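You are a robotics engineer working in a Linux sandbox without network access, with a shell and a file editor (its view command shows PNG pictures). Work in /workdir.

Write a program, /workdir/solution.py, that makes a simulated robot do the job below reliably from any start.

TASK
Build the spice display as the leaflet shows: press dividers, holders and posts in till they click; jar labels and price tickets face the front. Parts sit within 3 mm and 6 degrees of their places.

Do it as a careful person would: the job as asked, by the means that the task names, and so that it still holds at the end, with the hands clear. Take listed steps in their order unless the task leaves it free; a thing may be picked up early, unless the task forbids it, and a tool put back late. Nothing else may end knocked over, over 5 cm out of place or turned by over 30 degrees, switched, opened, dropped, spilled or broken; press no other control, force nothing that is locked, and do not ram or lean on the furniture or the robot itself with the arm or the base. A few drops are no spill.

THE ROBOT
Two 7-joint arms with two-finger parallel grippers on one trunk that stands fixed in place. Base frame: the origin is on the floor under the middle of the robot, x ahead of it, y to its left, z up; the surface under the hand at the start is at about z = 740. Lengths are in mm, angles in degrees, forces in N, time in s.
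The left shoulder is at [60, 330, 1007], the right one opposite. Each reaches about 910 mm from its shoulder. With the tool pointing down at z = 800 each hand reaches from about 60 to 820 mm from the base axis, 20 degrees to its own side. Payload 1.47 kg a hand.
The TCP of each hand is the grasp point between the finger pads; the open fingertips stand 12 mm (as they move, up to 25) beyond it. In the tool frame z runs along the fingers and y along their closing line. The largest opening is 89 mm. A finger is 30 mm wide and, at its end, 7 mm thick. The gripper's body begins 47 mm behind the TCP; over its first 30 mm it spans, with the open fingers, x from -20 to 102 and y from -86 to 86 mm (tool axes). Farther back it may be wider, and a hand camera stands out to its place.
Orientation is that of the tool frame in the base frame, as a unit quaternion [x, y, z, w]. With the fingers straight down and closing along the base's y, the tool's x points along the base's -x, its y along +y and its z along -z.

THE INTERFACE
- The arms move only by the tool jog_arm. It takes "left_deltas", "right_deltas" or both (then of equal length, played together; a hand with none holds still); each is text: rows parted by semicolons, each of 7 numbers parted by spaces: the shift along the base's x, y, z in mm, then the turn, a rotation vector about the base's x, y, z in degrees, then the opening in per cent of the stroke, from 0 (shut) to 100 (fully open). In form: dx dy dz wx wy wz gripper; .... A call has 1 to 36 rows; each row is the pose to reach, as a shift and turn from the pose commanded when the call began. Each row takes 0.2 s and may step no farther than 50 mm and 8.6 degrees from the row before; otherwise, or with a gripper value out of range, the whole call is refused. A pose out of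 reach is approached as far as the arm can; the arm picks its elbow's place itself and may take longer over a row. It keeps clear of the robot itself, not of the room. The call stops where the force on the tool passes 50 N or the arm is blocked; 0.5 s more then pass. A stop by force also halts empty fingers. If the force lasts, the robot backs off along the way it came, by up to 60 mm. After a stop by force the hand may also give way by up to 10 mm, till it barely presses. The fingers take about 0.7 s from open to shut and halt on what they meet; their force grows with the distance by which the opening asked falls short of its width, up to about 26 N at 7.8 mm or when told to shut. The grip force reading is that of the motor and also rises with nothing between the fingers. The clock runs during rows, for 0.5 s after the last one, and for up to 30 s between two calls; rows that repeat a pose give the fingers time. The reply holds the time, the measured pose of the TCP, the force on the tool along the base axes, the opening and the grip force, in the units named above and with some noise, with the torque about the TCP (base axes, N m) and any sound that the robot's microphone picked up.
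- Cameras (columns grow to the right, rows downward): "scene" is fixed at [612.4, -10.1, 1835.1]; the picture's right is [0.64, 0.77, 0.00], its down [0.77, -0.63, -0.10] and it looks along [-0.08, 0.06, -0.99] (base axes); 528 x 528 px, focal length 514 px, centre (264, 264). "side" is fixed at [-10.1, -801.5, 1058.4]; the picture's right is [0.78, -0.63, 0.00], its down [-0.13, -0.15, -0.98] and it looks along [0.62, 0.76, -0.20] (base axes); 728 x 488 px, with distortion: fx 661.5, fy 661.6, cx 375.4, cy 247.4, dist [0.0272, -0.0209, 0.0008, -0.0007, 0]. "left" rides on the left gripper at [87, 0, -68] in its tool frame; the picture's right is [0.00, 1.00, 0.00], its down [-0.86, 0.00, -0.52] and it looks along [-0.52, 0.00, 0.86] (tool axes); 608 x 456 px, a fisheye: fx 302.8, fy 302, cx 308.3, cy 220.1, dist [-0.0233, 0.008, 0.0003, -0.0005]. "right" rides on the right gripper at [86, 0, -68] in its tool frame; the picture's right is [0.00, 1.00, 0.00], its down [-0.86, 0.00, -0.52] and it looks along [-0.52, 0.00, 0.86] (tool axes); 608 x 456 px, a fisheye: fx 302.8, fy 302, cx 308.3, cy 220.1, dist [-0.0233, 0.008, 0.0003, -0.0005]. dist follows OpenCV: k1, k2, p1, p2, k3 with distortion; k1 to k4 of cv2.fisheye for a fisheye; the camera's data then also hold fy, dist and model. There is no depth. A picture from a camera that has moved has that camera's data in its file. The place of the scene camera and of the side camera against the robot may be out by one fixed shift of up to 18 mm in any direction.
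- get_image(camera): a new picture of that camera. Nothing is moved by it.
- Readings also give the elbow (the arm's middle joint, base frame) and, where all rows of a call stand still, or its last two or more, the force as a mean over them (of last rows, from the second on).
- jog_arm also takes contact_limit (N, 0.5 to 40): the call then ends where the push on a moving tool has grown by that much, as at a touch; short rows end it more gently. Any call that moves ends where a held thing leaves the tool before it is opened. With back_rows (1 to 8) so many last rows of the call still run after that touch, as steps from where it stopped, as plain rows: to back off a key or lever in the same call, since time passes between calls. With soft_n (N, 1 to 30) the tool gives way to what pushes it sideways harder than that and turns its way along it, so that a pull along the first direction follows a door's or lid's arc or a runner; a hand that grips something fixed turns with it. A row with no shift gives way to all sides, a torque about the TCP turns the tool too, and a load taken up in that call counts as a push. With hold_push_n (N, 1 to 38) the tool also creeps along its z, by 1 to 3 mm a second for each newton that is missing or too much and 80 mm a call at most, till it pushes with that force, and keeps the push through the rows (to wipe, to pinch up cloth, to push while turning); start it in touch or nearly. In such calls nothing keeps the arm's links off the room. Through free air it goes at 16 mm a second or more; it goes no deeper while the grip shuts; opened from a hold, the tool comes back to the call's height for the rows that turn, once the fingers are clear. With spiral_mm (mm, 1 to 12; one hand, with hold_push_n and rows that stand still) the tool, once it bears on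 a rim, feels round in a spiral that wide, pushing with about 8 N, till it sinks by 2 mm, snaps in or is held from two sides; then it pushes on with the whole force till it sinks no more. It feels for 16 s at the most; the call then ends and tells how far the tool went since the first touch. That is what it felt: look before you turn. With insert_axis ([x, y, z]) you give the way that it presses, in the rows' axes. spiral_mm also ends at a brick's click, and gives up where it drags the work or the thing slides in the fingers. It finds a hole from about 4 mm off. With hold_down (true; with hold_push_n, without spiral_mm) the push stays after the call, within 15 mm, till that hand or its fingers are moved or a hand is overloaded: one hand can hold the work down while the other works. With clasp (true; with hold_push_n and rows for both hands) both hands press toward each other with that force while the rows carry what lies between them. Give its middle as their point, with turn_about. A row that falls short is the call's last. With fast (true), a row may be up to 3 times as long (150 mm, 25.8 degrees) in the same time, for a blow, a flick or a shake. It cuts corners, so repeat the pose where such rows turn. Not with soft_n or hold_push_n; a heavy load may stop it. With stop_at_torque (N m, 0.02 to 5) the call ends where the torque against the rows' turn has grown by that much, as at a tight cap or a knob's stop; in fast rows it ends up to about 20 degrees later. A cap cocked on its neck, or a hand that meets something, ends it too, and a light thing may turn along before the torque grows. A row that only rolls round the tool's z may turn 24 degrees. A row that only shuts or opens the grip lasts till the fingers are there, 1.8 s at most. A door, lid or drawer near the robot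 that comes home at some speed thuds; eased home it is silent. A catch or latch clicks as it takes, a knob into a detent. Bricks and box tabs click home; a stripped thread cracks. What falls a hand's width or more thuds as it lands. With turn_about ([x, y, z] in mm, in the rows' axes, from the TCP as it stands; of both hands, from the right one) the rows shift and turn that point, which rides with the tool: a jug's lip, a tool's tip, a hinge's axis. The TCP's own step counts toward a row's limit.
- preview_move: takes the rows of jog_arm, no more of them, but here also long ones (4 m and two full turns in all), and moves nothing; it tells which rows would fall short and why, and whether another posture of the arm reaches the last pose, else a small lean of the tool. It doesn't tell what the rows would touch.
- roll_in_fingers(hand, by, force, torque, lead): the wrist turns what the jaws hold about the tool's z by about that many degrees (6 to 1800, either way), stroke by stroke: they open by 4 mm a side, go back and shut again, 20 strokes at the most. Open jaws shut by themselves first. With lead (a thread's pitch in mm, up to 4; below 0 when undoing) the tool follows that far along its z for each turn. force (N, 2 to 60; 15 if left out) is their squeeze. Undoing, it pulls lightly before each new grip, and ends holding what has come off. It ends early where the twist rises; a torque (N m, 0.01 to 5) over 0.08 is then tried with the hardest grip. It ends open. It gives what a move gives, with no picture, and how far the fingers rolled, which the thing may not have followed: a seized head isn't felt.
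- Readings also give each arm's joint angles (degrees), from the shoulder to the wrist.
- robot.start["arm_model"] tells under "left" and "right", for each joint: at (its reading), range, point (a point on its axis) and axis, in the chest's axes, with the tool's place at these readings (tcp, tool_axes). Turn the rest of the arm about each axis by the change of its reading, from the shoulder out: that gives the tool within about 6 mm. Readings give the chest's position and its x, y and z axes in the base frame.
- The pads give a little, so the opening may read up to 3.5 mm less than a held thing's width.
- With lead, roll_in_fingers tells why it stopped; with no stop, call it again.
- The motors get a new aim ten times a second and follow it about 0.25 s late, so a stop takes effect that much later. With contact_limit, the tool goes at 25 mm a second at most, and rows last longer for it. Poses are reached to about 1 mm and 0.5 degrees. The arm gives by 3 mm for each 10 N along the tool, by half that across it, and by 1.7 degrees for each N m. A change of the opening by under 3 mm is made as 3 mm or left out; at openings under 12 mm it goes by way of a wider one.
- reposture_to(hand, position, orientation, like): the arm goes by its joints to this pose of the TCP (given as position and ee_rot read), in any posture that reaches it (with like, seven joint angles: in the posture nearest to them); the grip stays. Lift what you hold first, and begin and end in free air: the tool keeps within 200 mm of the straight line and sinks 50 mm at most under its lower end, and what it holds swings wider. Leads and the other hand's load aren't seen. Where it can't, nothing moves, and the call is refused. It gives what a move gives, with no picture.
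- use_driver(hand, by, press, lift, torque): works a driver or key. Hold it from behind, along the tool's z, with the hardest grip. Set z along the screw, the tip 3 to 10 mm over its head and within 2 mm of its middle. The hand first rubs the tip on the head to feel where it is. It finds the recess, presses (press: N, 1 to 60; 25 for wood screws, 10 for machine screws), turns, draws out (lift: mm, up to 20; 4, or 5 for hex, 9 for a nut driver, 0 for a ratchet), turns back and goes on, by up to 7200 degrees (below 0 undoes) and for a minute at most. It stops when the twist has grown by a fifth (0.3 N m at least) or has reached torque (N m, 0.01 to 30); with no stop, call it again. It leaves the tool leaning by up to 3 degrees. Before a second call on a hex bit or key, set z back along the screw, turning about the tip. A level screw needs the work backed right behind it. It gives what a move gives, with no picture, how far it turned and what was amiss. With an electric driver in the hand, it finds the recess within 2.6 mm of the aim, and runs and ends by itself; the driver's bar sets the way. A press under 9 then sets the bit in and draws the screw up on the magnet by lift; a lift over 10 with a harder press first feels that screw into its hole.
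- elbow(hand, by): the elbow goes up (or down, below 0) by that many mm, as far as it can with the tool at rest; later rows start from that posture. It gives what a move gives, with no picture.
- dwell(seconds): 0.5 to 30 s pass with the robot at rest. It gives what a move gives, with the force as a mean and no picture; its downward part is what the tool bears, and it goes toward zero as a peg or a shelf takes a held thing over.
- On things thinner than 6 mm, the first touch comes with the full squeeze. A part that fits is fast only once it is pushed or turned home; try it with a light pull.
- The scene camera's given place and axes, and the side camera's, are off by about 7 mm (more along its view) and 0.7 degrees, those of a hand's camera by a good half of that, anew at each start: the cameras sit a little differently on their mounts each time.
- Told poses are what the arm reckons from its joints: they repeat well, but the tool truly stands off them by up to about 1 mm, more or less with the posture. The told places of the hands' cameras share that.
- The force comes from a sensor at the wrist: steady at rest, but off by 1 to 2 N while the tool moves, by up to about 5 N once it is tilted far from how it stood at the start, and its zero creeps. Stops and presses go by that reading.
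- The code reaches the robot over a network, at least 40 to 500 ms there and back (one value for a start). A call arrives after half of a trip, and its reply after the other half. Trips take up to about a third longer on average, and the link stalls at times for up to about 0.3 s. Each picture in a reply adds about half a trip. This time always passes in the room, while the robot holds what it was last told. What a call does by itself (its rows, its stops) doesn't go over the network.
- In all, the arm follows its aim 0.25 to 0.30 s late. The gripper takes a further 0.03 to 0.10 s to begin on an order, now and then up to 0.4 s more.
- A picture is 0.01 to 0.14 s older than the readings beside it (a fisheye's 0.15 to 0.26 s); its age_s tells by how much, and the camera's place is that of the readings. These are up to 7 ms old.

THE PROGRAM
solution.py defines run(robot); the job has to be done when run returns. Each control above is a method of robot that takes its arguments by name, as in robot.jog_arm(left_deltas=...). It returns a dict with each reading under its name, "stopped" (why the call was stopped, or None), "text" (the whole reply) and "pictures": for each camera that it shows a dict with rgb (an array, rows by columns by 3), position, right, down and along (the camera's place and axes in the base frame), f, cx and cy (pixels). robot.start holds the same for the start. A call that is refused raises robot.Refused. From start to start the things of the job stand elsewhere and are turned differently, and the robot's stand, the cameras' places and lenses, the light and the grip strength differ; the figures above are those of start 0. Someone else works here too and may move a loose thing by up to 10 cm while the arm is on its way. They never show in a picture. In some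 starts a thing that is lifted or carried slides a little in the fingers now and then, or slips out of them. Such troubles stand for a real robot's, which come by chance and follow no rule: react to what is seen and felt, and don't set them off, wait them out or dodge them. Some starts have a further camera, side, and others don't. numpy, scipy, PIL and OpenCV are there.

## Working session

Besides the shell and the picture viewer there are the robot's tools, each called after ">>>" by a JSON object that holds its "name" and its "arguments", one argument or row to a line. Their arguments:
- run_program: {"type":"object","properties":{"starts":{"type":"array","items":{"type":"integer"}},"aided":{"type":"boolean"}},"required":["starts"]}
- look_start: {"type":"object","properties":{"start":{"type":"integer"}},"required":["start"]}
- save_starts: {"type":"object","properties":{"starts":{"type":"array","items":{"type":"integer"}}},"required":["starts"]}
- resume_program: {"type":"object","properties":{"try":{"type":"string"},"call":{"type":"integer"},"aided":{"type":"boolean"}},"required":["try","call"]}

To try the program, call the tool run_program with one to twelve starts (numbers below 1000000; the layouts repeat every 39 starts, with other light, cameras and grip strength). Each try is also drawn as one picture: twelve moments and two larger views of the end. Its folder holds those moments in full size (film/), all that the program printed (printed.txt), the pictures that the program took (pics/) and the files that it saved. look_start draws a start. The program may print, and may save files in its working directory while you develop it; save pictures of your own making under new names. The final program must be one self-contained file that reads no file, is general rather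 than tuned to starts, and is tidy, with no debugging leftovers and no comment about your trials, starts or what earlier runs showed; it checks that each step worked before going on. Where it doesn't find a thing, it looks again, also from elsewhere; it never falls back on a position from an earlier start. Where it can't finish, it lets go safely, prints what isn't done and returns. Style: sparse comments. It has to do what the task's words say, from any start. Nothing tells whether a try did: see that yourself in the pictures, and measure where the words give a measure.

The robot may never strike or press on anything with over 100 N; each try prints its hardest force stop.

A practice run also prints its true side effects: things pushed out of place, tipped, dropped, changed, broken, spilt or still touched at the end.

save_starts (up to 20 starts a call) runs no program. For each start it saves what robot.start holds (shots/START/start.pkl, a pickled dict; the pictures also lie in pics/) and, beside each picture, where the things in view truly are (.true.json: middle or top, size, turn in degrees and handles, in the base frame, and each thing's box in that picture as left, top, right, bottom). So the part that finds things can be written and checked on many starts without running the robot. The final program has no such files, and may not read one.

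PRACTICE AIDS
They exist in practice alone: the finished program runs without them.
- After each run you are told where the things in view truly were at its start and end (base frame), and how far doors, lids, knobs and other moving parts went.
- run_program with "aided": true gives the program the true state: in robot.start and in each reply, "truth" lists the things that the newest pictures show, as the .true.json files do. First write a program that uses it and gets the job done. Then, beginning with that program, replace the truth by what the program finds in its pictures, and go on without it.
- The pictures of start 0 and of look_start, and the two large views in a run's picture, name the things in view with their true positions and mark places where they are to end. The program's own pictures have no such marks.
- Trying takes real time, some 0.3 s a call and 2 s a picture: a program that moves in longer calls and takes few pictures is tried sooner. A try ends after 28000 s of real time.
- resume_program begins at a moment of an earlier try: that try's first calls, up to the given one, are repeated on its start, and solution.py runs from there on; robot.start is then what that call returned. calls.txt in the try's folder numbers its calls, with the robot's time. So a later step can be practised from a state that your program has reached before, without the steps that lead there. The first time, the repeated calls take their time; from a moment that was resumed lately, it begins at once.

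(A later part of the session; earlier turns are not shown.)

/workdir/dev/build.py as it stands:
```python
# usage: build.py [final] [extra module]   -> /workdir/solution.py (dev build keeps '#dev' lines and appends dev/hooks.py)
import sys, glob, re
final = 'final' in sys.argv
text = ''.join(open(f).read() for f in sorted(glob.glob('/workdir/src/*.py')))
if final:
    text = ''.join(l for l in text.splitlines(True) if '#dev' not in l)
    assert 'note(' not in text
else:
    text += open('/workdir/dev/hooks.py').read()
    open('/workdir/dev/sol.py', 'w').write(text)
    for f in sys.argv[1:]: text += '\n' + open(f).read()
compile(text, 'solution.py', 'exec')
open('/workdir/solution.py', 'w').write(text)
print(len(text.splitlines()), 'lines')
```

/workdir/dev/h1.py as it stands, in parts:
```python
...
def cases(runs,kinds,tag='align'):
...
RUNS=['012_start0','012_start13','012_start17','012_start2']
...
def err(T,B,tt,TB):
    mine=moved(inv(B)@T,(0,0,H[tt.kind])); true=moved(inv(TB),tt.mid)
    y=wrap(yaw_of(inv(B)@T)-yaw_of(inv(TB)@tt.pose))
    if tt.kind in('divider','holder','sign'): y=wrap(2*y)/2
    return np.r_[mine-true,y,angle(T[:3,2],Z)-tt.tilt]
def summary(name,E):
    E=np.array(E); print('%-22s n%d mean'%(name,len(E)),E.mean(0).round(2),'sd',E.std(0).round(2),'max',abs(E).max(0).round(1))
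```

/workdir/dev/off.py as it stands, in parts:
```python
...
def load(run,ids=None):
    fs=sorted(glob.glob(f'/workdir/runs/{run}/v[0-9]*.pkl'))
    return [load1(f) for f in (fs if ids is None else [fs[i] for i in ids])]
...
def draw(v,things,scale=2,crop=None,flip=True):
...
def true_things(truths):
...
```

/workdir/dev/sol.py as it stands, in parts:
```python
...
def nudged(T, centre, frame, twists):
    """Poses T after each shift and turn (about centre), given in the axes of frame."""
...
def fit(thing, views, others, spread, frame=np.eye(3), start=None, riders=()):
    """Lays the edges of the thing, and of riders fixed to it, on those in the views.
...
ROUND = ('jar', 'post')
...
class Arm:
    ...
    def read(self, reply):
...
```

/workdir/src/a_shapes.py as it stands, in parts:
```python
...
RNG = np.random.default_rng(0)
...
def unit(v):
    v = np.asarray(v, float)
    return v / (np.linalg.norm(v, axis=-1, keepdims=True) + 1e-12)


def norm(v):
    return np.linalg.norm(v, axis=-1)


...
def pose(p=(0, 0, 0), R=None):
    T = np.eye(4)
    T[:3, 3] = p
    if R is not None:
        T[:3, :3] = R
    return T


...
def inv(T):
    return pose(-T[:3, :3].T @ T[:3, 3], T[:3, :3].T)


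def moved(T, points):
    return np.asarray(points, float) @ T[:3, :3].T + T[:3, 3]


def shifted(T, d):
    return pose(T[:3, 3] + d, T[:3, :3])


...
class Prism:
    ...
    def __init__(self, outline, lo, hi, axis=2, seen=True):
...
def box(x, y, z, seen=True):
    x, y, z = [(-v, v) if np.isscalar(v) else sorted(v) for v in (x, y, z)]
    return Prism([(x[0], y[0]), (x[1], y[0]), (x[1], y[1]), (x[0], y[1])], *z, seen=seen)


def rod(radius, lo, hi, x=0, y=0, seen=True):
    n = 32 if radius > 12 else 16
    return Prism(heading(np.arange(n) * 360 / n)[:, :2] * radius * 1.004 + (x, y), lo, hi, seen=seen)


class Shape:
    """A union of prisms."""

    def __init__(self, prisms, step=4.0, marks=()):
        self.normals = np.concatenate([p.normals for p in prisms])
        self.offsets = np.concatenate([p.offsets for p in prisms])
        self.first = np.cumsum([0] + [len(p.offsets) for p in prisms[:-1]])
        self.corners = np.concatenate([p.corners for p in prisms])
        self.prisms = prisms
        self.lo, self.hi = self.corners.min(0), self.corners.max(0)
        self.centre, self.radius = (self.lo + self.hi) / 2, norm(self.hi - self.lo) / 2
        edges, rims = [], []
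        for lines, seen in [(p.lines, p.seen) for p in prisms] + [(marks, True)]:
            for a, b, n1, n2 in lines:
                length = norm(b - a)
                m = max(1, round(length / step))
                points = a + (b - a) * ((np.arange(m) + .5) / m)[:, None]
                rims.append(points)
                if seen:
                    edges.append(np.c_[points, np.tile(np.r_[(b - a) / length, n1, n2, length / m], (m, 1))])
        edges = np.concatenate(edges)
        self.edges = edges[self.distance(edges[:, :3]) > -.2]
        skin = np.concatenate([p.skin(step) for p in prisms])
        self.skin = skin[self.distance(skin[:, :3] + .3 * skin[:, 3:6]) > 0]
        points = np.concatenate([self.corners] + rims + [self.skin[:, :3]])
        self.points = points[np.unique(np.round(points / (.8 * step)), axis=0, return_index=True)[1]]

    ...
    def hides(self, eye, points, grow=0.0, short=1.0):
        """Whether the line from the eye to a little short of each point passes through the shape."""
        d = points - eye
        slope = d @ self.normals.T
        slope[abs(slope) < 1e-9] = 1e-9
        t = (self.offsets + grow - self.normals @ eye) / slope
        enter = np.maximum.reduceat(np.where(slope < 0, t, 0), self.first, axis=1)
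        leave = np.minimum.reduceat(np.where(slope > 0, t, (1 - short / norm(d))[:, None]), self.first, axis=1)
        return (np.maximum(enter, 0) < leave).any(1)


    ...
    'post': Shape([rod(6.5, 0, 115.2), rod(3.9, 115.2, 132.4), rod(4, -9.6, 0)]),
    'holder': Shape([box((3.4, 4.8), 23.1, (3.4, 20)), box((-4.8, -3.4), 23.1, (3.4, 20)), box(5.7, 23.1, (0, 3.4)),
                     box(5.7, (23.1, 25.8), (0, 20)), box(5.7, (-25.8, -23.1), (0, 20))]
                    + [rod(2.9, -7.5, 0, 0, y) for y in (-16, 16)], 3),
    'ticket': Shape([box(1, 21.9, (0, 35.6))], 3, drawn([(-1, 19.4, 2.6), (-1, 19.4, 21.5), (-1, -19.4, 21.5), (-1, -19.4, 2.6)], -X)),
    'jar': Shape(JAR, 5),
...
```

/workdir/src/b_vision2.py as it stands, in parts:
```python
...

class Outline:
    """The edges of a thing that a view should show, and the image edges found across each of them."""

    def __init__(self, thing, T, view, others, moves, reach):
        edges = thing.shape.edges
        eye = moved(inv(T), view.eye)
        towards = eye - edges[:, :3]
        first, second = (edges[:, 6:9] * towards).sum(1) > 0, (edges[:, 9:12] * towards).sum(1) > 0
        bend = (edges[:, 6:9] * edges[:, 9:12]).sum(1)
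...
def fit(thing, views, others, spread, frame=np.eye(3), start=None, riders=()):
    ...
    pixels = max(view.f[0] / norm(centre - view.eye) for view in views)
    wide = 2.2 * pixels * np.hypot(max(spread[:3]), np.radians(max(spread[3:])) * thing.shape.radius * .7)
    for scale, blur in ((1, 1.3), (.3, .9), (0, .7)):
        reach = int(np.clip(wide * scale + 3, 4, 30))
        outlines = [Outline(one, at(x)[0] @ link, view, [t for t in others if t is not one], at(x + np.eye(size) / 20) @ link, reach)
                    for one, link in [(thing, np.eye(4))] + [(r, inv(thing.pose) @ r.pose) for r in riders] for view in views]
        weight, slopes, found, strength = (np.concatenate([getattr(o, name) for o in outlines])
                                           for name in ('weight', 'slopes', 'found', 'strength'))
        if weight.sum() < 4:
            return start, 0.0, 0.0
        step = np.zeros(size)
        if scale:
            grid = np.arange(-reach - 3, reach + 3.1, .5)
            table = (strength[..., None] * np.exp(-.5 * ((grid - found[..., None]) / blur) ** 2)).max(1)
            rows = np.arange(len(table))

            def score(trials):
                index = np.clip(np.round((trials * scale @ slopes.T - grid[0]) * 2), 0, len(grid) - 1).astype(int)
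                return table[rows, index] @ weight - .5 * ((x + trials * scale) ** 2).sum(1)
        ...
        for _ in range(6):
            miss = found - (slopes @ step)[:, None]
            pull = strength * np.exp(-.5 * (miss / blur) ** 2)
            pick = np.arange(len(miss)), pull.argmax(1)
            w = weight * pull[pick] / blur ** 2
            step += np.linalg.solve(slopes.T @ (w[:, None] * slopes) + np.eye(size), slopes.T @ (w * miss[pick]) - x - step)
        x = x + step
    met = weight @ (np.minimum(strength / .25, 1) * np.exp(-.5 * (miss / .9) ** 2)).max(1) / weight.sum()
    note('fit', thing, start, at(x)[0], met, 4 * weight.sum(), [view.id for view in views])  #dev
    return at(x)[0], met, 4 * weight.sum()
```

View /workdir/view/a.png

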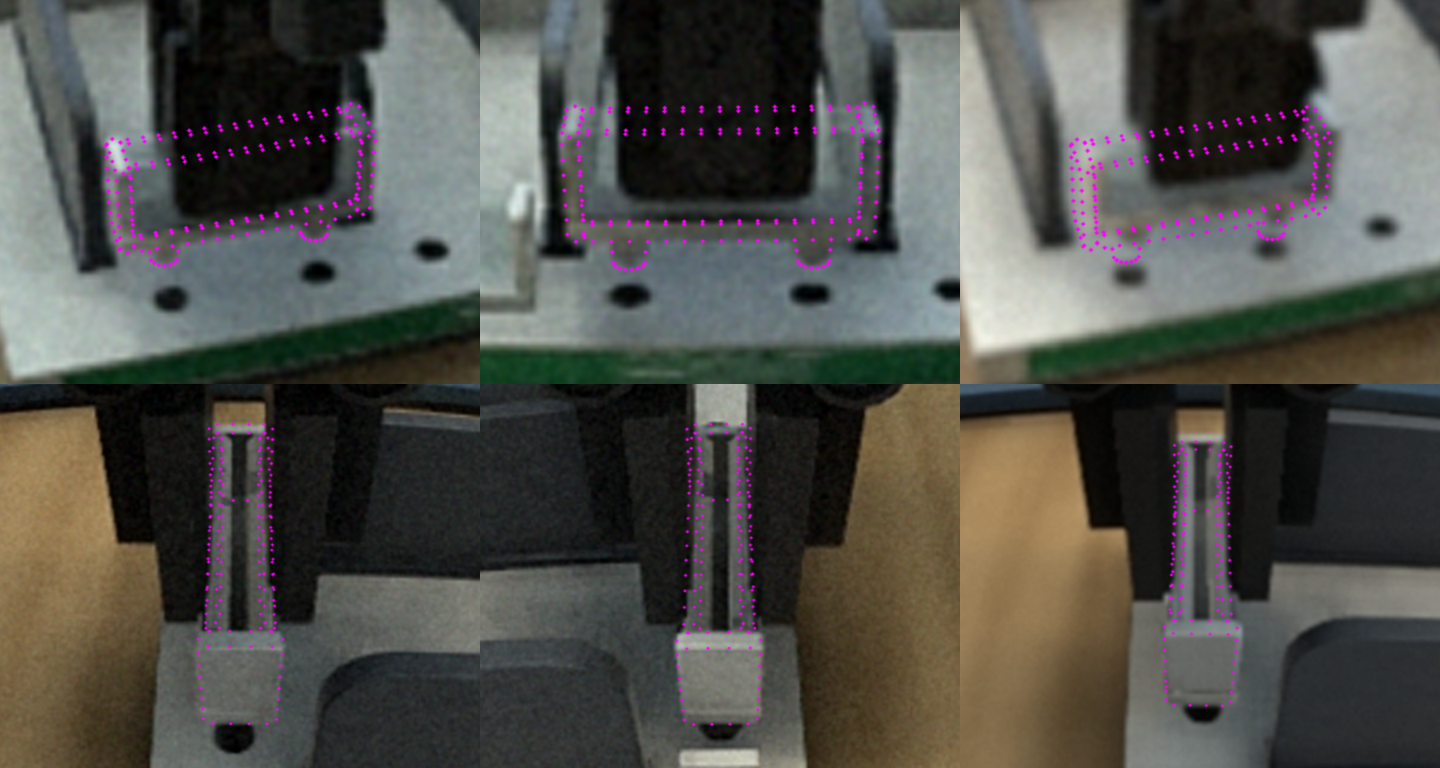

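```bash
cd /workdir/dev; cat > h7.py <<'E'
from h1 import *
ims=[]
for run,i in (('012_start2',52),('012_start2',51),('012_start2',53),('012_start2',55),('012_start13',66),('012_start17',71)):
    v=load(run,[i])[0]; t=min((t for t in true_things([v.truth]) if t.kind=='holder'),key=lambda t:norm(t.centre-v.eye)); d=norm(t.mid-v.eye)
    v.rgb=np.clip(v.rgb*(220/v.white.mean()),0,255).astype(np.uint8); ims.append(cv2.resize(draw(v,[],4,(t.mid+5*Z,60*140/d*1.1)),(480,384)))
cv2.imwrite('../view/a.png',np.vstack([np.hstack(ims[:3]),np.hstack(ims[3:])])[...,::-1])
E
python3 h7.py
```

```text
(no output)
```

View /workdir/view/a.png

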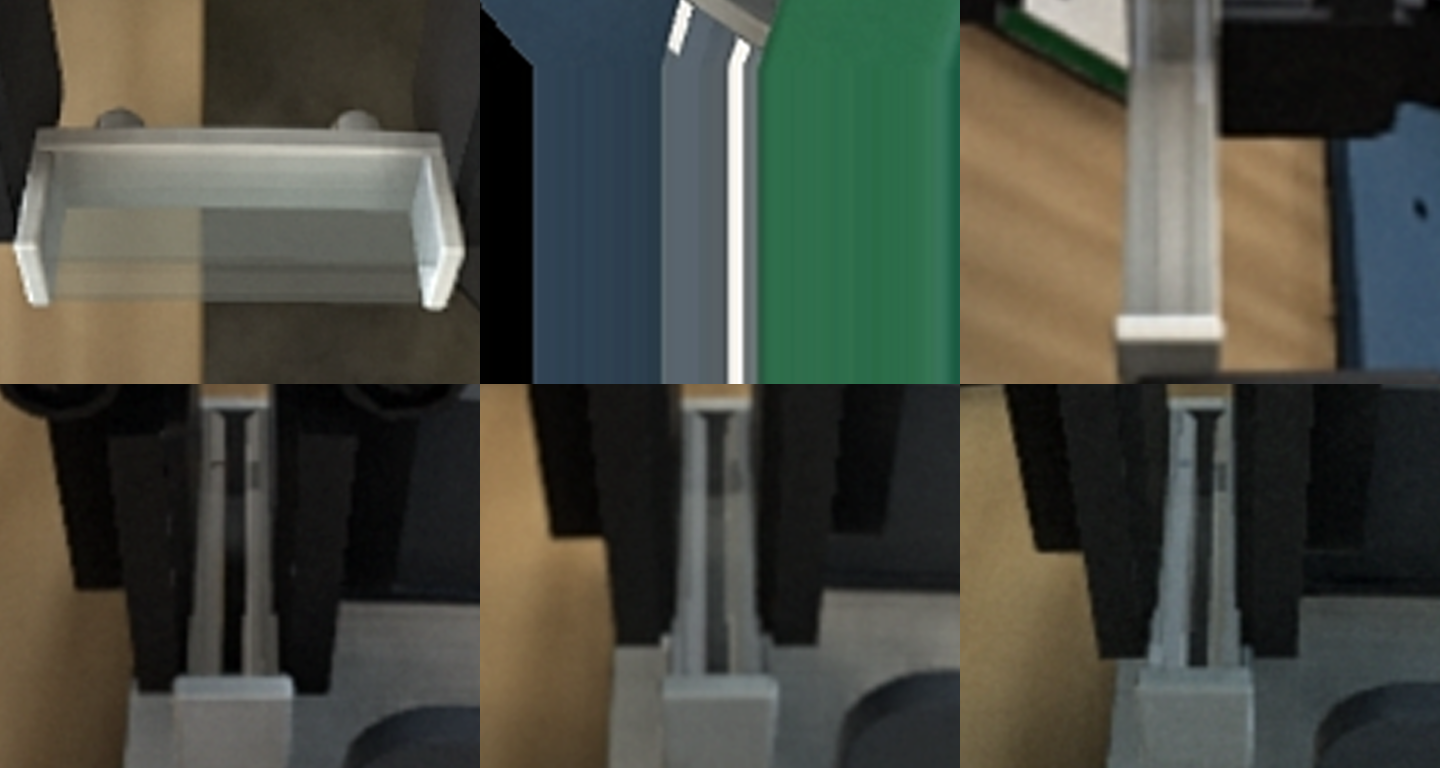

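```bash
cd /workdir; python3 - <<'E'
p='src/a_shapes.py'; s=open(p).read()
s=s.replace("""    def __init__(self, prisms, step=4.0, marks=()):
""","""    def __init__(self, prisms, step=4.0, marks=(), clear=()):
        self.opaque, prisms = len(prisms), [*prisms, *clear]
""")
s=s.replace("return (np.maximum(enter, 0) < leave).any(1)","return (np.maximum(enter, 0) < leave)[:, :self.opaque].any(1)")
s=s.replace('"""A union of prisms."""','"""A union of prisms, some of which may be clear, with lines marked on it."""')
a=s.index("    'holder': Shape("); b=s.index("    'ticket': Shape(")
s=s[:a]+"""    'holder': Shape([box(5.7, 23.2, (0, 3.6)), box(5.7, (23.2, 25.8), (0, 19.8)), box(5.7, (-25.8, -23.2), (0, 19.8))]
                    + [rod(2.85, -7.4, 0, 0, y) for y in (-16, 16)], 3,
                    clear=[box((s * 1.5, s * 4.9), 23.2, (3.6, 19.5)) for s in (-1, 1)]),
"""+s[b:]
open(p,'w').write(s)
E
python3 dev/build.py; cd dev; cat > h8.py <<'E'
from h1 import *
import collections,sys,sol; R=collections.defaultdict(list)
for n,(run,ids,V,th,base,part,tool,tt,TB) in enumerate(cases(RUNS,sys.argv[1].split(','))):
    if tt is None: continue
    TB[2,3]=758
    others=[t for t in th if t is not part]; riders=[t for t in th if t.placed and t.kind in('divider','post')]; nb=[t for t in th if t is not base]
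    for v in V:
        T,met,l=fit(base,[v],nb,(1,1,1,0,0,0),riders=riders)
        if met>.45 and l>100: v.pose=shifted(v.pose,(base.pose-T)[:3,3])
    line=''
    for nm,sp in (('wide',[3,1,4,1.5,4,2]),('narrow',[1,.33,1.3,.5,1.3,.7]),('w2',[2.5,.6,3,.7,3,1]),('mid',[1.5,.5,2,.5,2,.7])):
        T,met,l=fit(part,V,others,np.array(sp),tool[:3,:3]); e=np.r_[err(T,base.pose,tt,TB),met]; R[part.kind+' '+nm].append(e); line+=' %.1f/%.2f'%(norm(e[:3]),met)
    if len(sys.argv)>2: print(n,run[9:],ids,line,R[part.kind+' wide'][-1].round(1))
for k in sorted(R): summary(k,R[k])
E
python3 h8.py holder v
```

```text
2033 lines
0 0 [65, 66]  0.3/0.79 0.3/0.79 0.3/0.80 0.3/0.80 [ 0.2  0.1 -0.3  0.4 -0.6  0.8]
1 0 [67, 68]  0.8/0.82 0.9/0.82 0.8/0.82 0.8/0.82 [-0.1  0.1 -0.8  0.6 -0.1  0.8]
2 0 [72, 73]  0.8/0.79 0.8/0.79 0.8/0.79 0.8/0.79 [ 0.1 -0.  -0.8 -0.4 -0.8  0.8]
3 0 [74, 75]  1.2/0.81 1.2/0.80 1.2/0.81 1.2/0.80 [ 0.4 -0.8 -0.9 -0.4  0.8  0.8]
4 0 [76, 77]  0.7/0.80 0.7/0.80 0.7/0.80 0.7/0.79 [ 0.4  0.1 -0.6  0.   0.2  0.8]
8 13 [63, 64]  0.5/0.70 0.5/0.70 0.4/0.71 0.4/0.70 [-0.2 -0.5 -0.   0.8  1.6  0.7]
9 13 [65, 66]  3.4/0.66 3.4/0.65 3.4/0.65 3.5/0.65 [-0.3  1.8 -2.9  1.4 -1.6  0.7]
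10 13 [67, 68]  4.4/0.64 1.2/0.64 4.3/0.63 4.2/0.64 [-0.   3.2 -2.9  1.   0.5  0.6]
11 13 [69, 70]  0.6/0.74 1.0/0.74 0.8/0.74 0.9/0.75 [-0.1  0.2 -0.6  0.4 -1.2  0.7]
12 13 [71, 72]  0.6/0.71 0.7/0.71 0.7/0.71 0.7/0.71 [ 0.6  0.1 -0.2  0.7 -2.1  0.7]
13 13 [76, 77]  0.2/0.71 0.2/0.72 0.2/0.71 0.2/0.71 [-0.   0.2 -0.1 -0.1 -1.   0.7]
14 13 [78, 79]  0.8/0.78 0.8/0.78 0.8/0.78 0.8/0.78 [ 0.  -0.2 -0.8  0.3 -1.2  0.8]
16 17 [68, 69]  0.7/0.80 0.7/0.80 0.7/0.80 0.7/0.80 [-0.2 -0.6  0.4  0.6  0.6  0.8]
17 17 [70, 71]  0.3/0.73 0.4/0.71 0.4/0.72 0.4/0.72 [0.3 0.1 0.  0.5 0.6 0.7]
18 17 [72, 73]  0.8/0.75 0.7/0.74 0.7/0.75 0.7/0.74 [-0.3  0.2 -0.7  0.6 -0.8  0.7]
19 17 [74, 75]  1.1/0.77 1.0/0.76 1.1/0.76 1.0/0.76 [-0.6  0.1 -0.9 -0.   0.4  0.8]
20 17 [79, 80]  1.4/0.76 1.4/0.74 1.4/0.75 1.4/0.74 [-0.2 -0.7 -1.2 -0.2  0.9  0.8]
21 17 [81, 82]  0.5/0.78 0.6/0.75 0.5/0.78 0.5/0.77 [-0.2 -0.4 -0.2  0.  -0.4  0.8]
22 17 [83, 84]  1.3/0.76 1.0/0.72 1.2/0.73 1.2/0.73 [ 0.5  0.1 -1.2  0.1 -0.2  0.8]
24 2 [54, 55]  0.6/0.77 0.6/0.77 0.6/0.77 0.6/0.77 [-0.5 -0.2 -0.4  0.4  0.7  0.8]
25 2 [61, 62]  0.6/0.77 0.6/0.76 0.6/0.76 0.6/0.76 [-0.2  0.5 -0.3 -0.3  1.4  0.8]
26 2 [63, 64]  0.9/0.79 0.9/0.79 0.9/0.79 0.9/0.79 [-0.7  0.4 -0.4  0.2 -0.8  0.8]
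holder mid             n22 mean [-0.07  0.18 -0.72  0.32 -0.47  0.75] sd [0.32 0.82 0.78 0.45 0.84 0.05] max [0.8 3.1 2.9 1.4 2.4 0.8]
holder narrow          n22 mean [-0.07  0.09 -0.61  0.32 -0.5   0.75] sd [0.32 0.54 0.62 0.46 0.83 0.05] max [0.8 1.8 2.9 1.5 2.4 0.8]
holder w2              n22 mean [-0.06  0.18 -0.71  0.32 -0.36  0.75] sd [0.32 0.84 0.79 0.45 0.86 0.05] max [0.8 3.2 2.9 1.4 2.3 0.8]
holder wide            n22 mean [-0.05  0.17 -0.71  0.3  -0.14  0.76] sd [0.33 0.84 0.8  0.46 0.96 0.05] max [0.7 3.2 2.9 1.4 2.1 0.8]
```

```bash
cd /workdir/dev; cat > h9.py <<'E'
from h1 import *
ims=[]
for n,(run,ids,V,th,base,part,tool,tt,TB) in enumerate(cases(['012_start13'],['holder'])):
    if ids[0] not in (65,67): continue
    TB[2,3]=757.7
    others=[t for t in th if t is not part]; riders=[t for t in th if t.placed and t.kind in('divider','post')]; nb=[t for t in th if t is not base]
    for v in V:
        T,met,l=fit(base,[v],nb,(1,1,1,0,0,0),riders=riders)
        if met>.45 and l>100: v.pose=shifted(v.pose,(base.pose-T)[:3,3])
    rs=[]
    for k in range(8):
        st=nudged(part.pose,part.centre,tool[:3,:3],RNG.standard_normal((1,6))*[2,0,2,0,2,0])[0]
        T,met,l=fit(part,V,others,np.array([1.5,.5,2,.5,2,.7]),tool[:3,:3],start=st); rs.append((met,T)); print(ids,'%.3f %d'%(met,l),err(T,base.pose,tt,TB).round(1),[round(fit(part,[v],others,np.full(6,.02),start=T)[1],2) for v in V])
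    rs.sort(key=lambda r:norm(err(r[1],base.pose,tt,TB)[:3]))
    for met,T in (rs[0],rs[-1]):
        part.pose=T; col=[]
        for v,k in zip(V,(1,2)):
            w=copy.copy(v); w.rgb=np.clip(v.rgb*(230/v.white.mean()),0,255).astype(np.uint8)
            col.append(cv2.resize(draw(w,[part],6//k,(part.centre,45*k)),(400,320)))
        ims.append(np.vstack(col))
cv2.imwrite('../view/a.png',np.hstack(ims)[...,::-1])
E
python3 h9.py
```

```text
[65, 66] 0.654 706 [-0.2  1.8 -3.2  1.4 -1.9] [np.float64(0.49), np.float64(0.77)]
[65, 66] 0.644 707 [-0.2  1.7 -3.1  1.4 -1.9] [np.float64(0.48), np.float64(0.77)]
[65, 66] 0.644 703 [-0.2  2.  -3.3  1.5 -1.6] [np.float64(0.49), np.float64(0.77)]
[65, 66] 0.672 730 [-0.3 -0.5  0.3  1.4 -0.7] [np.float64(0.49), np.float64(0.8)]
[65, 66] 0.643 703 [-0.2  2.2 -3.5  1.5 -1.5] [np.float64(0.46), np.float64(0.77)]
[65, 66] 0.675 732 [-0.3 -0.3  0.2  1.4 -0.6] [np.float64(0.51), np.float64(0.8)]
[65, 66] 0.645 706 [-0.2  1.7 -3.3  1.5 -1.7] [np.float64(0.48), np.float64(0.76)]
[65, 66] 0.644 702 [-0.2  1.9 -3.4  1.5 -1.9] [np.float64(0.48), np.float64(0.77)]
[67, 68] 0.630 711 [ 0.   3.3 -3.3  1.1  0.3] [np.float64(0.45), np.float64(0.76)]
[67, 68] 0.660 728 [-0.   0.3 -0.6  1.3 -0.4] [np.float64(0.44), np.float64(0.79)]
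[67, 68] 0.631 715 [ 0.   2.9 -3.   1.2  0. ] [np.float64(0.47), np.float64(0.75)]
[67, 68] 0.649 730 [-0.   0.1 -0.5  1.3 -0.3] [np.float64(0.43), np.float64(0.79)]
[67, 68] 0.630 711 [ 0.   3.2 -3.2  1.1  0.2] [np.float64(0.46), np.float64(0.76)]
[67, 68] 0.633 708 [ 0.   3.3 -3.3  1.1  0.3] [np.float64(0.46), np.float64(0.76)]
[67, 68] 0.644 742 [-0.  -0.5  0.   1.3 -0.1] [np.float64(0.44), np.float64(0.8)]
[67, 68] 0.635 715 [ 0.   3.1 -3.1  1.1  0.2] [np.float64(0.46), np.float64(0.76)]
```

View /workdir/view/a.png

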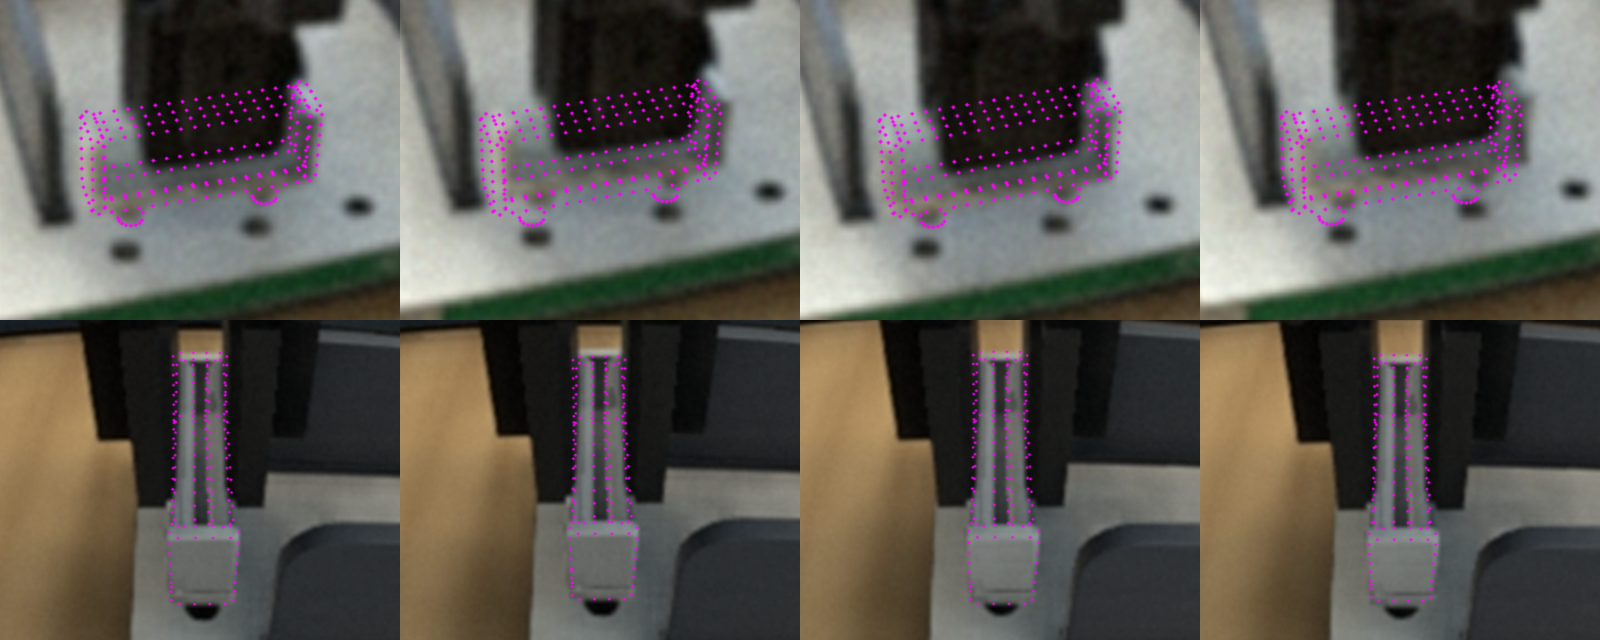

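```bash
cd /workdir/dev; python3 h6.py ticket '[0,3,9]' 45 6 | cut -c1-120; cp ../view/a.png ../view/b.png; python3 h6.py sign '[0,2,4]' 150 2 | cut -c1-200
```

```text
0 0 [95, 96] [-0.6  0.2  0.   0.1  0.1] 0.94 tilt 0 prior [-1.4  1.   0.   0.3  0.2] 
1 0 [101, 102] [-0.7 -0.6  0.2  0.4  0.2] 0.91 tilt 0 prior [-1.2 -0.2  0.   0.4  0.3] 
2 0 [106, 107] [-0.1 -0.3  0.3  0.2  0.4] 0.94 tilt 0 prior [-0.2  0.4  0.5  0.3  0.2] 
3 13 [88, 89] [-0.3  0.5  0.1 -0.5  0.9] 0.89 tilt 0 prior [-1.   2.3  0.3  0.3  0.3] 
4 13 [90, 91] [ 0.2  0.3 -0.1 -1.5 -0.5] 0.90 tilt 1 prior [ 0.6  1.1 -1.2 -1.7 -0.9] 
5 13 [95, 96] [-0.6  0.7  0.2  0.3  0.4] 0.82 tilt 0 prior [-0.5  2.8 -0.1  0.3  0.3] 
6 13 [97, 98] [ 1.2 -0.3  0.4 -2.6  0.3] 0.94 tilt 0 prior [ 1.3 -0.5 -0.5 -2.6  0.2] 
7 13 [99, 100] [ 0.6  0.1  0.4 -1.9  0.6] 0.94 tilt 0 prior [ 1.5  0.1 -0.2 -2.6  0.4] 
8 13 [104, 105] [ 1.1  0.6  0.4 -0.8  0.2] 0.96 tilt 0 prior [1.  1.4 0.2 0.6 0.1] 
9 17 [100, 101] [ 1.3  0.4 -0.4 -2.7  0.7] 0.93 tilt 0 prior [ 0.1  0.3  0.1 -0.   0.4] 
10 17 [102, 103] [ 0.9  0.7 -0.4 -3.2 -0.4] 0.95 tilt 1 prior [ 1.4  1.  -0.6 -3.2 -0.6] 
11 17 [104, 105] [ 1.3  0.7 -0.7 -2.7 -1.1] 0.92 tilt 2 prior [ 1.5  0.8  1.5 -3.2 -1.5] 
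12 17 [106, 107] [ 1.4  0.7 -0.9 -3.1 -1.2] 0.93 tilt 2 prior [ 1.7  0.8 -1.6 -3.2 -1.8] 
13 17 [112, 113] [ 0.1 -0.4 -0.2 -1.4  0.8] 0.91 tilt 0 prior [-0.3 -0.4  1.4 -0.2  0.2] 
14 17 [114, 115] [ 0.9 -0.2 -0.7 -2.8 -0.9] 0.85 tilt 2 prior [ 1.2 -0.9 -1.3 -3.2 -1.9] 
15 17 [116, 117] [ 0.9  0.3 -0.7 -2.9 -0.5] 0.90 tilt 1 prior [ 1.3  0.6 -1.3 -3.2 -0.9] 
16 17 [121, 122] [ 0.5  0.4 -0.5 -2.7  1. ] 0.95 tilt 0 prior [-0.   0.2  0.1 -0.3  0.3] 
17 17 [123, 124] [ 0.5  0.4 -0.9 -2.6 -0.4] 0.94 tilt 1 prior [ 0.8  0.5 -1.6 -3.1 -0.8] 
18 17 [125, 126] [ 1.2  0.6 -0.2 -2.9 -0.5] 0.95 tilt 1 prior [ 1.4  0.5 -0.7 -2.9 -0.7] 
19 2 [79, 80] [ 0.6 -0.2  0.5 -1.   0.2] 0.97 tilt 0 prior [ 0.1 -0.2 -0.2 -0.1  0. ] 
20 2 [84, 85] [ 0.3  0.1 -0.1 -0.2  0.1] 0.97 tilt 0 prior [ 0.2  0.4 -0.7  0.2  0.2] 
21 2 [89, 90] [ 0.4  0.2 -0.4 -0.8  0.5] 0.96 tilt 0 prior [ 0.2 -0.1 -0.9 -0.1  0.2] 
0 0 [160, 161] [ 0.2  0.   0.3  0.  -0.4] 0.80 tilt 1 prior [-0.1  0.6 -0.3  0.2 -0.6] ['[ 0.7 -0.6 -0.5] 0.81 1463', '[ 0.4 -1.2 -0.6] 0.85 1038']
1 0 [162, 163] [-0.4  0.2 -0.5  0.   0.6] 0.86 tilt 0 prior [ 0.8  0.4 -1.2  0.2  0. ] ['[ 0.7 -0.7 -0.5] 0.83 1427', '[ 0.4 -1.3 -0.9] 0.83 1023']
2 13 [168, 169] [ 0.9  0.6 -0.9  0.5  0.6] 0.80 tilt 0 prior [-0.2  1.6 -1.3  0.3  0.1] ['[ 0.5 -0.9 -0.5] 0.76 1403', '[ 1.1 -0.3 -0.9] 0.77 1074']
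3 13 [170, 171] [ 0.7  0.6 -0.7  0.   0.6] 0.81 tilt 0 prior [ 1.9  0.4 -1.8  0.2  0.1] ['[ 0.4 -0.9 -0.4] 0.75 1385', '[ 1.1 -0.2 -1. ] 0.80 1263']
4 13 [172, 173] [ 0.9  0.9 -0.8 -0.   0.6] 0.76 tilt 1 prior [ 1.9  0.9 -2.3  0.2 -0.2] ['[ 0.4 -0.8 -0.4] 0.75 1402', '[ 1.6 -0.1 -0.7] 0.68 1162']
5 13 [174, 175] [ 2.3  0.8 -1.8  0.  -0.1] 0.73 tilt 2 prior [ 2.6  1.1 -2.5  0.3 -1.8] ['[ 0.6 -0.9 -0.6] 0.77 1405', '[ 2.7 -0.2 -1.2] 0.68 1256']
6 13 [176, 177] [3.5 0.3 1.1 0.1 1.7] 0.63 tilt 0 prior [ 4.7  0.7 -2.9  0.2  0.3] ['[ 0.4 -0.8 -0.4] 0.76 1384', '[ 3.3  0.  -1.2] 0.63 1384']
7 13 [178, 179] [ 0.4  0.8 -4.5  0.5  1.8] 0.63 tilt 1 prior [ 4.3  1.2 -4.5  0.6 -0.6] ['[ 0.5 -0.9 -0.5] 0.75 1410', '[ 0.5 -0.3 -1.5] 0.61 1460']
8 13 [180, 181] [ 1.6 -0.   1.7  0.7 -0.1] 0.65 tilt 2 prior [ 2.1  0.2 -1.4  0.7 -1.9] ['[ 0.5 -0.9 -0.5] 0.75 1386', '[ 1.2 -0.2 -1.1] 0.79 1209']
9 17 [173, 174] [-0.9 -0.1 -0.3 -0.3  0.3] 0.83 tilt 0 prior [-0.4 -0.6 -0.7 -0.1  0.2] ['[-0.3 -0.5 -0.8] 0.78 1369', '[-0.2 -0.  -0.5] 0.84 1308']
10 17 [175, 176] [ 1.9 -0.2  0.7  0.2  2. ] 0.72 tilt 1 prior [ 1.6  0.3 -1.5  0.2 -0.8] ['[-0.2 -0.7 -0.7] 0.78 1342', '[-0.2 -0.3 -0.8] 0.84 1281']
11 2 [147, 148] [-0.1 -0.5 -0.6  0.  -0.2] 0.81 tilt 1 prior [-0.2  0.2 -0.4 -0.  -0.8] ['[-0.4 -0.1 -0.5] 0.82 1433', '[ 0.3 -0.3 -1. ] 0.84 695']
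```

View /workdir/view/b.png

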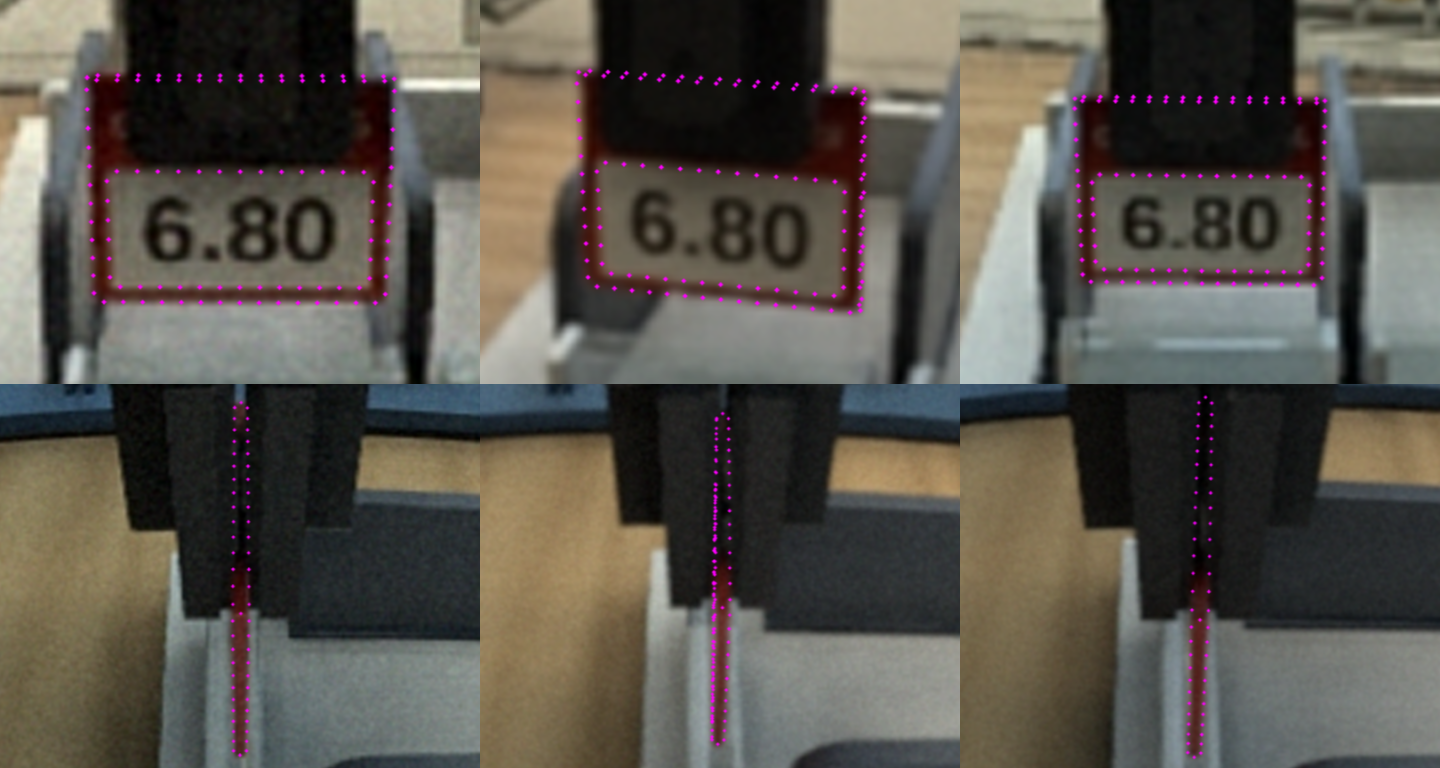

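View /workdir/view/a.png

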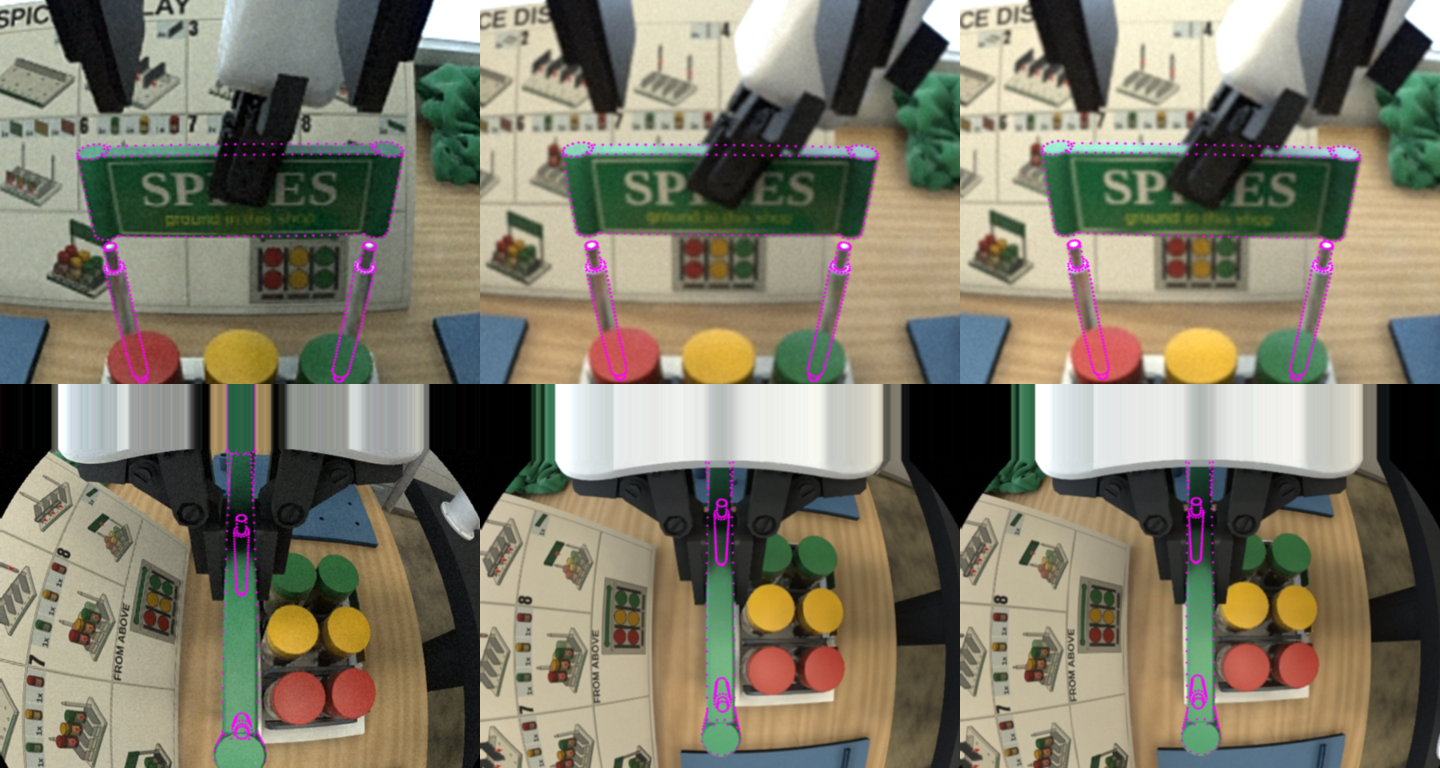

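```bash
cd /workdir; python3 - <<'E'
p='src/b_vision2.py'; s=open(p).read()
s=s.replace("""        if weight.sum() < 4:
            return start, 0.0, 0.0
""","""        if (length := 4 * weight.sum()) < 16:
            return start, 0.0, 0.0
        # Neighbouring samples err together, so that long edges count for no more than this.
        weight *= min(1, TRUST / weight.sum())
""")
s=s.replace("met, 4 * weight.sum(), [view","met, length, [view").replace("return at(x)[0], met, 4 * weight.sum()","return at(x)[0], met, length")
s=s.replace("class Outline:","TRUST = 40\n\n\nclass Outline:")
open(p,'w').write(s)
E
python3 dev/build.py; cd dev; cat >> h1.py <<'E'
def clean(part,tool):
    G=inv(tool)@part.pose; R=G[:3,:3]
    if part.kind in ROUND: a=R[:,2]; b=unit(a*(1,0,1))
    else: a=max((s*R[:,i] for i in range(3) for s in(1,-1)),key=lambda a:a[1]); b=Y
    Q=Rotation.align_vectors([b],[a])[0].as_matrix(); c=moved(G,part.shape.centre*(0,0,1)); G=pose(c*(1,0,1)-Q@R@(part.shape.centre*(0,0,1)),Q@R)
    return tool@G
E
cat > h8.py <<'E'
from h1 import *
import collections,sys,sol; R=collections.defaultdict(list)
for n,(run,ids,V,th,base,part,tool,tt,TB) in enumerate(cases(RUNS,sys.argv[1].split(','))):
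    if tt is None: continue
    TB[2,3]=757.7
    others=[t for t in th if t is not part]; riders=[t for t in th if t.placed and t.kind in('divider','post')]; nb=[t for t in th if t is not base]
    P0=[v.pose.copy() for v in V]; B0=base.pose; R0=[t.pose for t in riders]; prior=clean(part,tool)
    for trust in (15,40,120):
        sol.TRUST=trust
        for v,P in zip(V,P0): v.pose=P.copy()
        base.pose=B0
        for t,T in zip(riders,R0): t.pose=T
        base.pose,met,l=fit(base,V,nb,(1,1,0,0,0,.5),riders=riders)
        for t in riders: t.pose=base.pose@inv(B0)@t.pose
        for v in V:
            T,met,l=fit(base,[v],nb,(.6,.6,.6,0,0,0),riders=riders); sag=(base.pose-T)[:3,3]*(met>.45 and l>100); v.pose=shifted(v.pose,sag)
        st=shifted(prior,sag); los=unit(part.centre-V[-1].eye)
        if trust==40: R[part.kind+' prior'].append(np.r_[err(st,base.pose,tt,TB),0])
        T,met,l=max((fit(part,V,others,np.array([2,.4,2.5,.3,3,.3]),tool[:3,:3],start=shifted(st,d*los)) for d in(0,3,-3)),key=lambda r:r[1]); e=np.r_[err(T,base.pose,tt,TB),met]
        if part.kind=='jar': e[3]=0
        R[part.kind+' %3d'%trust].append(e)
for k in sorted(R): summary(k,R[k])
E
export OMP_NUM_THREADS=1; (python3 h8.py jar,sign > ../view/o1.txt 2>&1 & python3 h8.py holder,ticket,divider > ../view/o2.txt 2>&1; wait); cat ../view/o1.txt ../view/o2.txt
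```

```text
2038 lines
jar  15                n50 mean [-0.15  0.02 -0.33  0.   -0.08  0.75] sd [0.38 0.45 0.38 0.   0.53 0.03] max [1.1 1.1 1.2 0.  1.3 0.8]
jar  40                n50 mean [-0.06  0.03 -0.37  0.   -0.08  0.76] sd [0.32 0.42 0.34 0.   0.47 0.03] max [0.7 1.  1.4 0.  1.  0.8]
jar 120                n50 mean [ 0.02  0.04 -0.45  0.   -0.08  0.76] sd [0.3  0.44 0.36 0.   0.43 0.03] max [0.7 1.1 1.5 0.  1.  0.8]
jar prior              n50 mean [-0.06  0.05 -1.51  1.46 -0.62  0.  ] sd [ 0.72  0.48  1.47 15.11  0.71  0.  ] max [ 1.7  1.5  5.3 74.   2.6  0. ]
sign  15               n12 mean [-0.02  0.19 -0.29 -0.01  0.15  0.8 ] sd [0.39 0.41 0.3  0.21 0.36 0.02] max [0.7 0.8 0.8 0.3 0.6 0.8]
sign  40               n12 mean [ 0.14  0.06 -0.44 -0.05  0.15  0.8 ] sd [0.44 0.4  0.33 0.22 0.36 0.02] max [0.8 0.9 0.8 0.4 0.6 0.9]
sign 120               n12 mean [ 0.3   0.02 -0.61 -0.09  0.16  0.8 ] sd [0.6  0.36 0.35 0.24 0.35 0.02] max [1.3 0.9 1.1 0.4 0.5 0.9]
sign prior             n12 mean [-0.03 -0.05 -2.21 -0.01 -0.06  0.  ] sd [0.38 0.62 1.12 0.24 0.5  0.  ] max [0.7 1.1 4.9 0.4 1.  0. ]
divider  15            n22 mean [ 0.02 -0.26 -0.5  -0.14  0.14  0.79] sd [0.39 0.41 0.36 0.24 0.32 0.02] max [1.1 1.  1.1 0.6 0.8 0.8]
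divider  40            n22 mean [ 0.04 -0.24 -0.49 -0.18  0.15  0.79] sd [0.36 0.38 0.34 0.24 0.31 0.02] max [1.  0.9 1.1 0.6 0.8 0.8]
divider 120            n22 mean [ 0.08 -0.22 -0.46 -0.23  0.17  0.79] sd [0.38 0.37 0.36 0.25 0.32 0.02] max [1.  0.8 1.  0.7 0.8 0.8]
divider prior          n22 mean [ 0.25 -0.06 -0.76 -0.08 -0.05  0.  ] sd [0.64 0.4  1.84 0.24 0.53 0.  ] max [1.8 0.9 5.4 0.5 1.8 0. ]
holder  15             n22 mean [-0.14  0.2  -0.6   0.18 -0.47  0.74] sd [0.4  0.4  0.43 0.27 0.81 0.05] max [0.8 0.9 1.2 0.7 2.9 0.8]
holder  40             n22 mean [-0.09  0.16 -0.66  0.15 -0.48  0.75] sd [0.41 0.38 0.41 0.31 0.8  0.05] max [0.8 0.9 1.4 0.7 2.9 0.8]
holder 120             n22 mean [-0.07  0.16 -0.69  0.13 -0.46  0.75] sd [0.4  0.36 0.4  0.38 0.81 0.05] max [0.8 0.7 1.5 0.8 2.8 0.8]
holder prior           n22 mean [-0.06  0.19 -1.35  0.16 -0.72  0.  ] sd [0.46 0.7  1.17 0.26 0.79 0.  ] max [1.  1.3 3.6 0.6 2.9 0. ]
ticket  15             n22 mean [-0.15 -0.02 -0.11 -0.    0.05  0.89] sd [0.35 0.31 0.28 0.22 0.4  0.05] max [0.7 0.6 0.7 0.5 0.8 1. ]
ticket  40             n22 mean [-0.11  0.07 -0.17 -0.04  0.09  0.9 ] sd [0.33 0.32 0.28 0.22 0.37 0.04] max [0.7 0.6 0.8 0.5 0.7 1. ]
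ticket 120             n22 mean [-0.02  0.15 -0.24 -0.16  0.11  0.9 ] sd [0.34 0.33 0.3  0.26 0.39 0.04] max [0.7 0.6 0.8 0.6 0.7 1. ]
ticket prior           n22 mean [-0.21  0.08 -0.89  0.02 -0.16  0.  ] sd [0.33 0.76 0.84 0.21 0.6  0.  ] max [0.7 2.  2.1 0.5 1.5 0. ]
```

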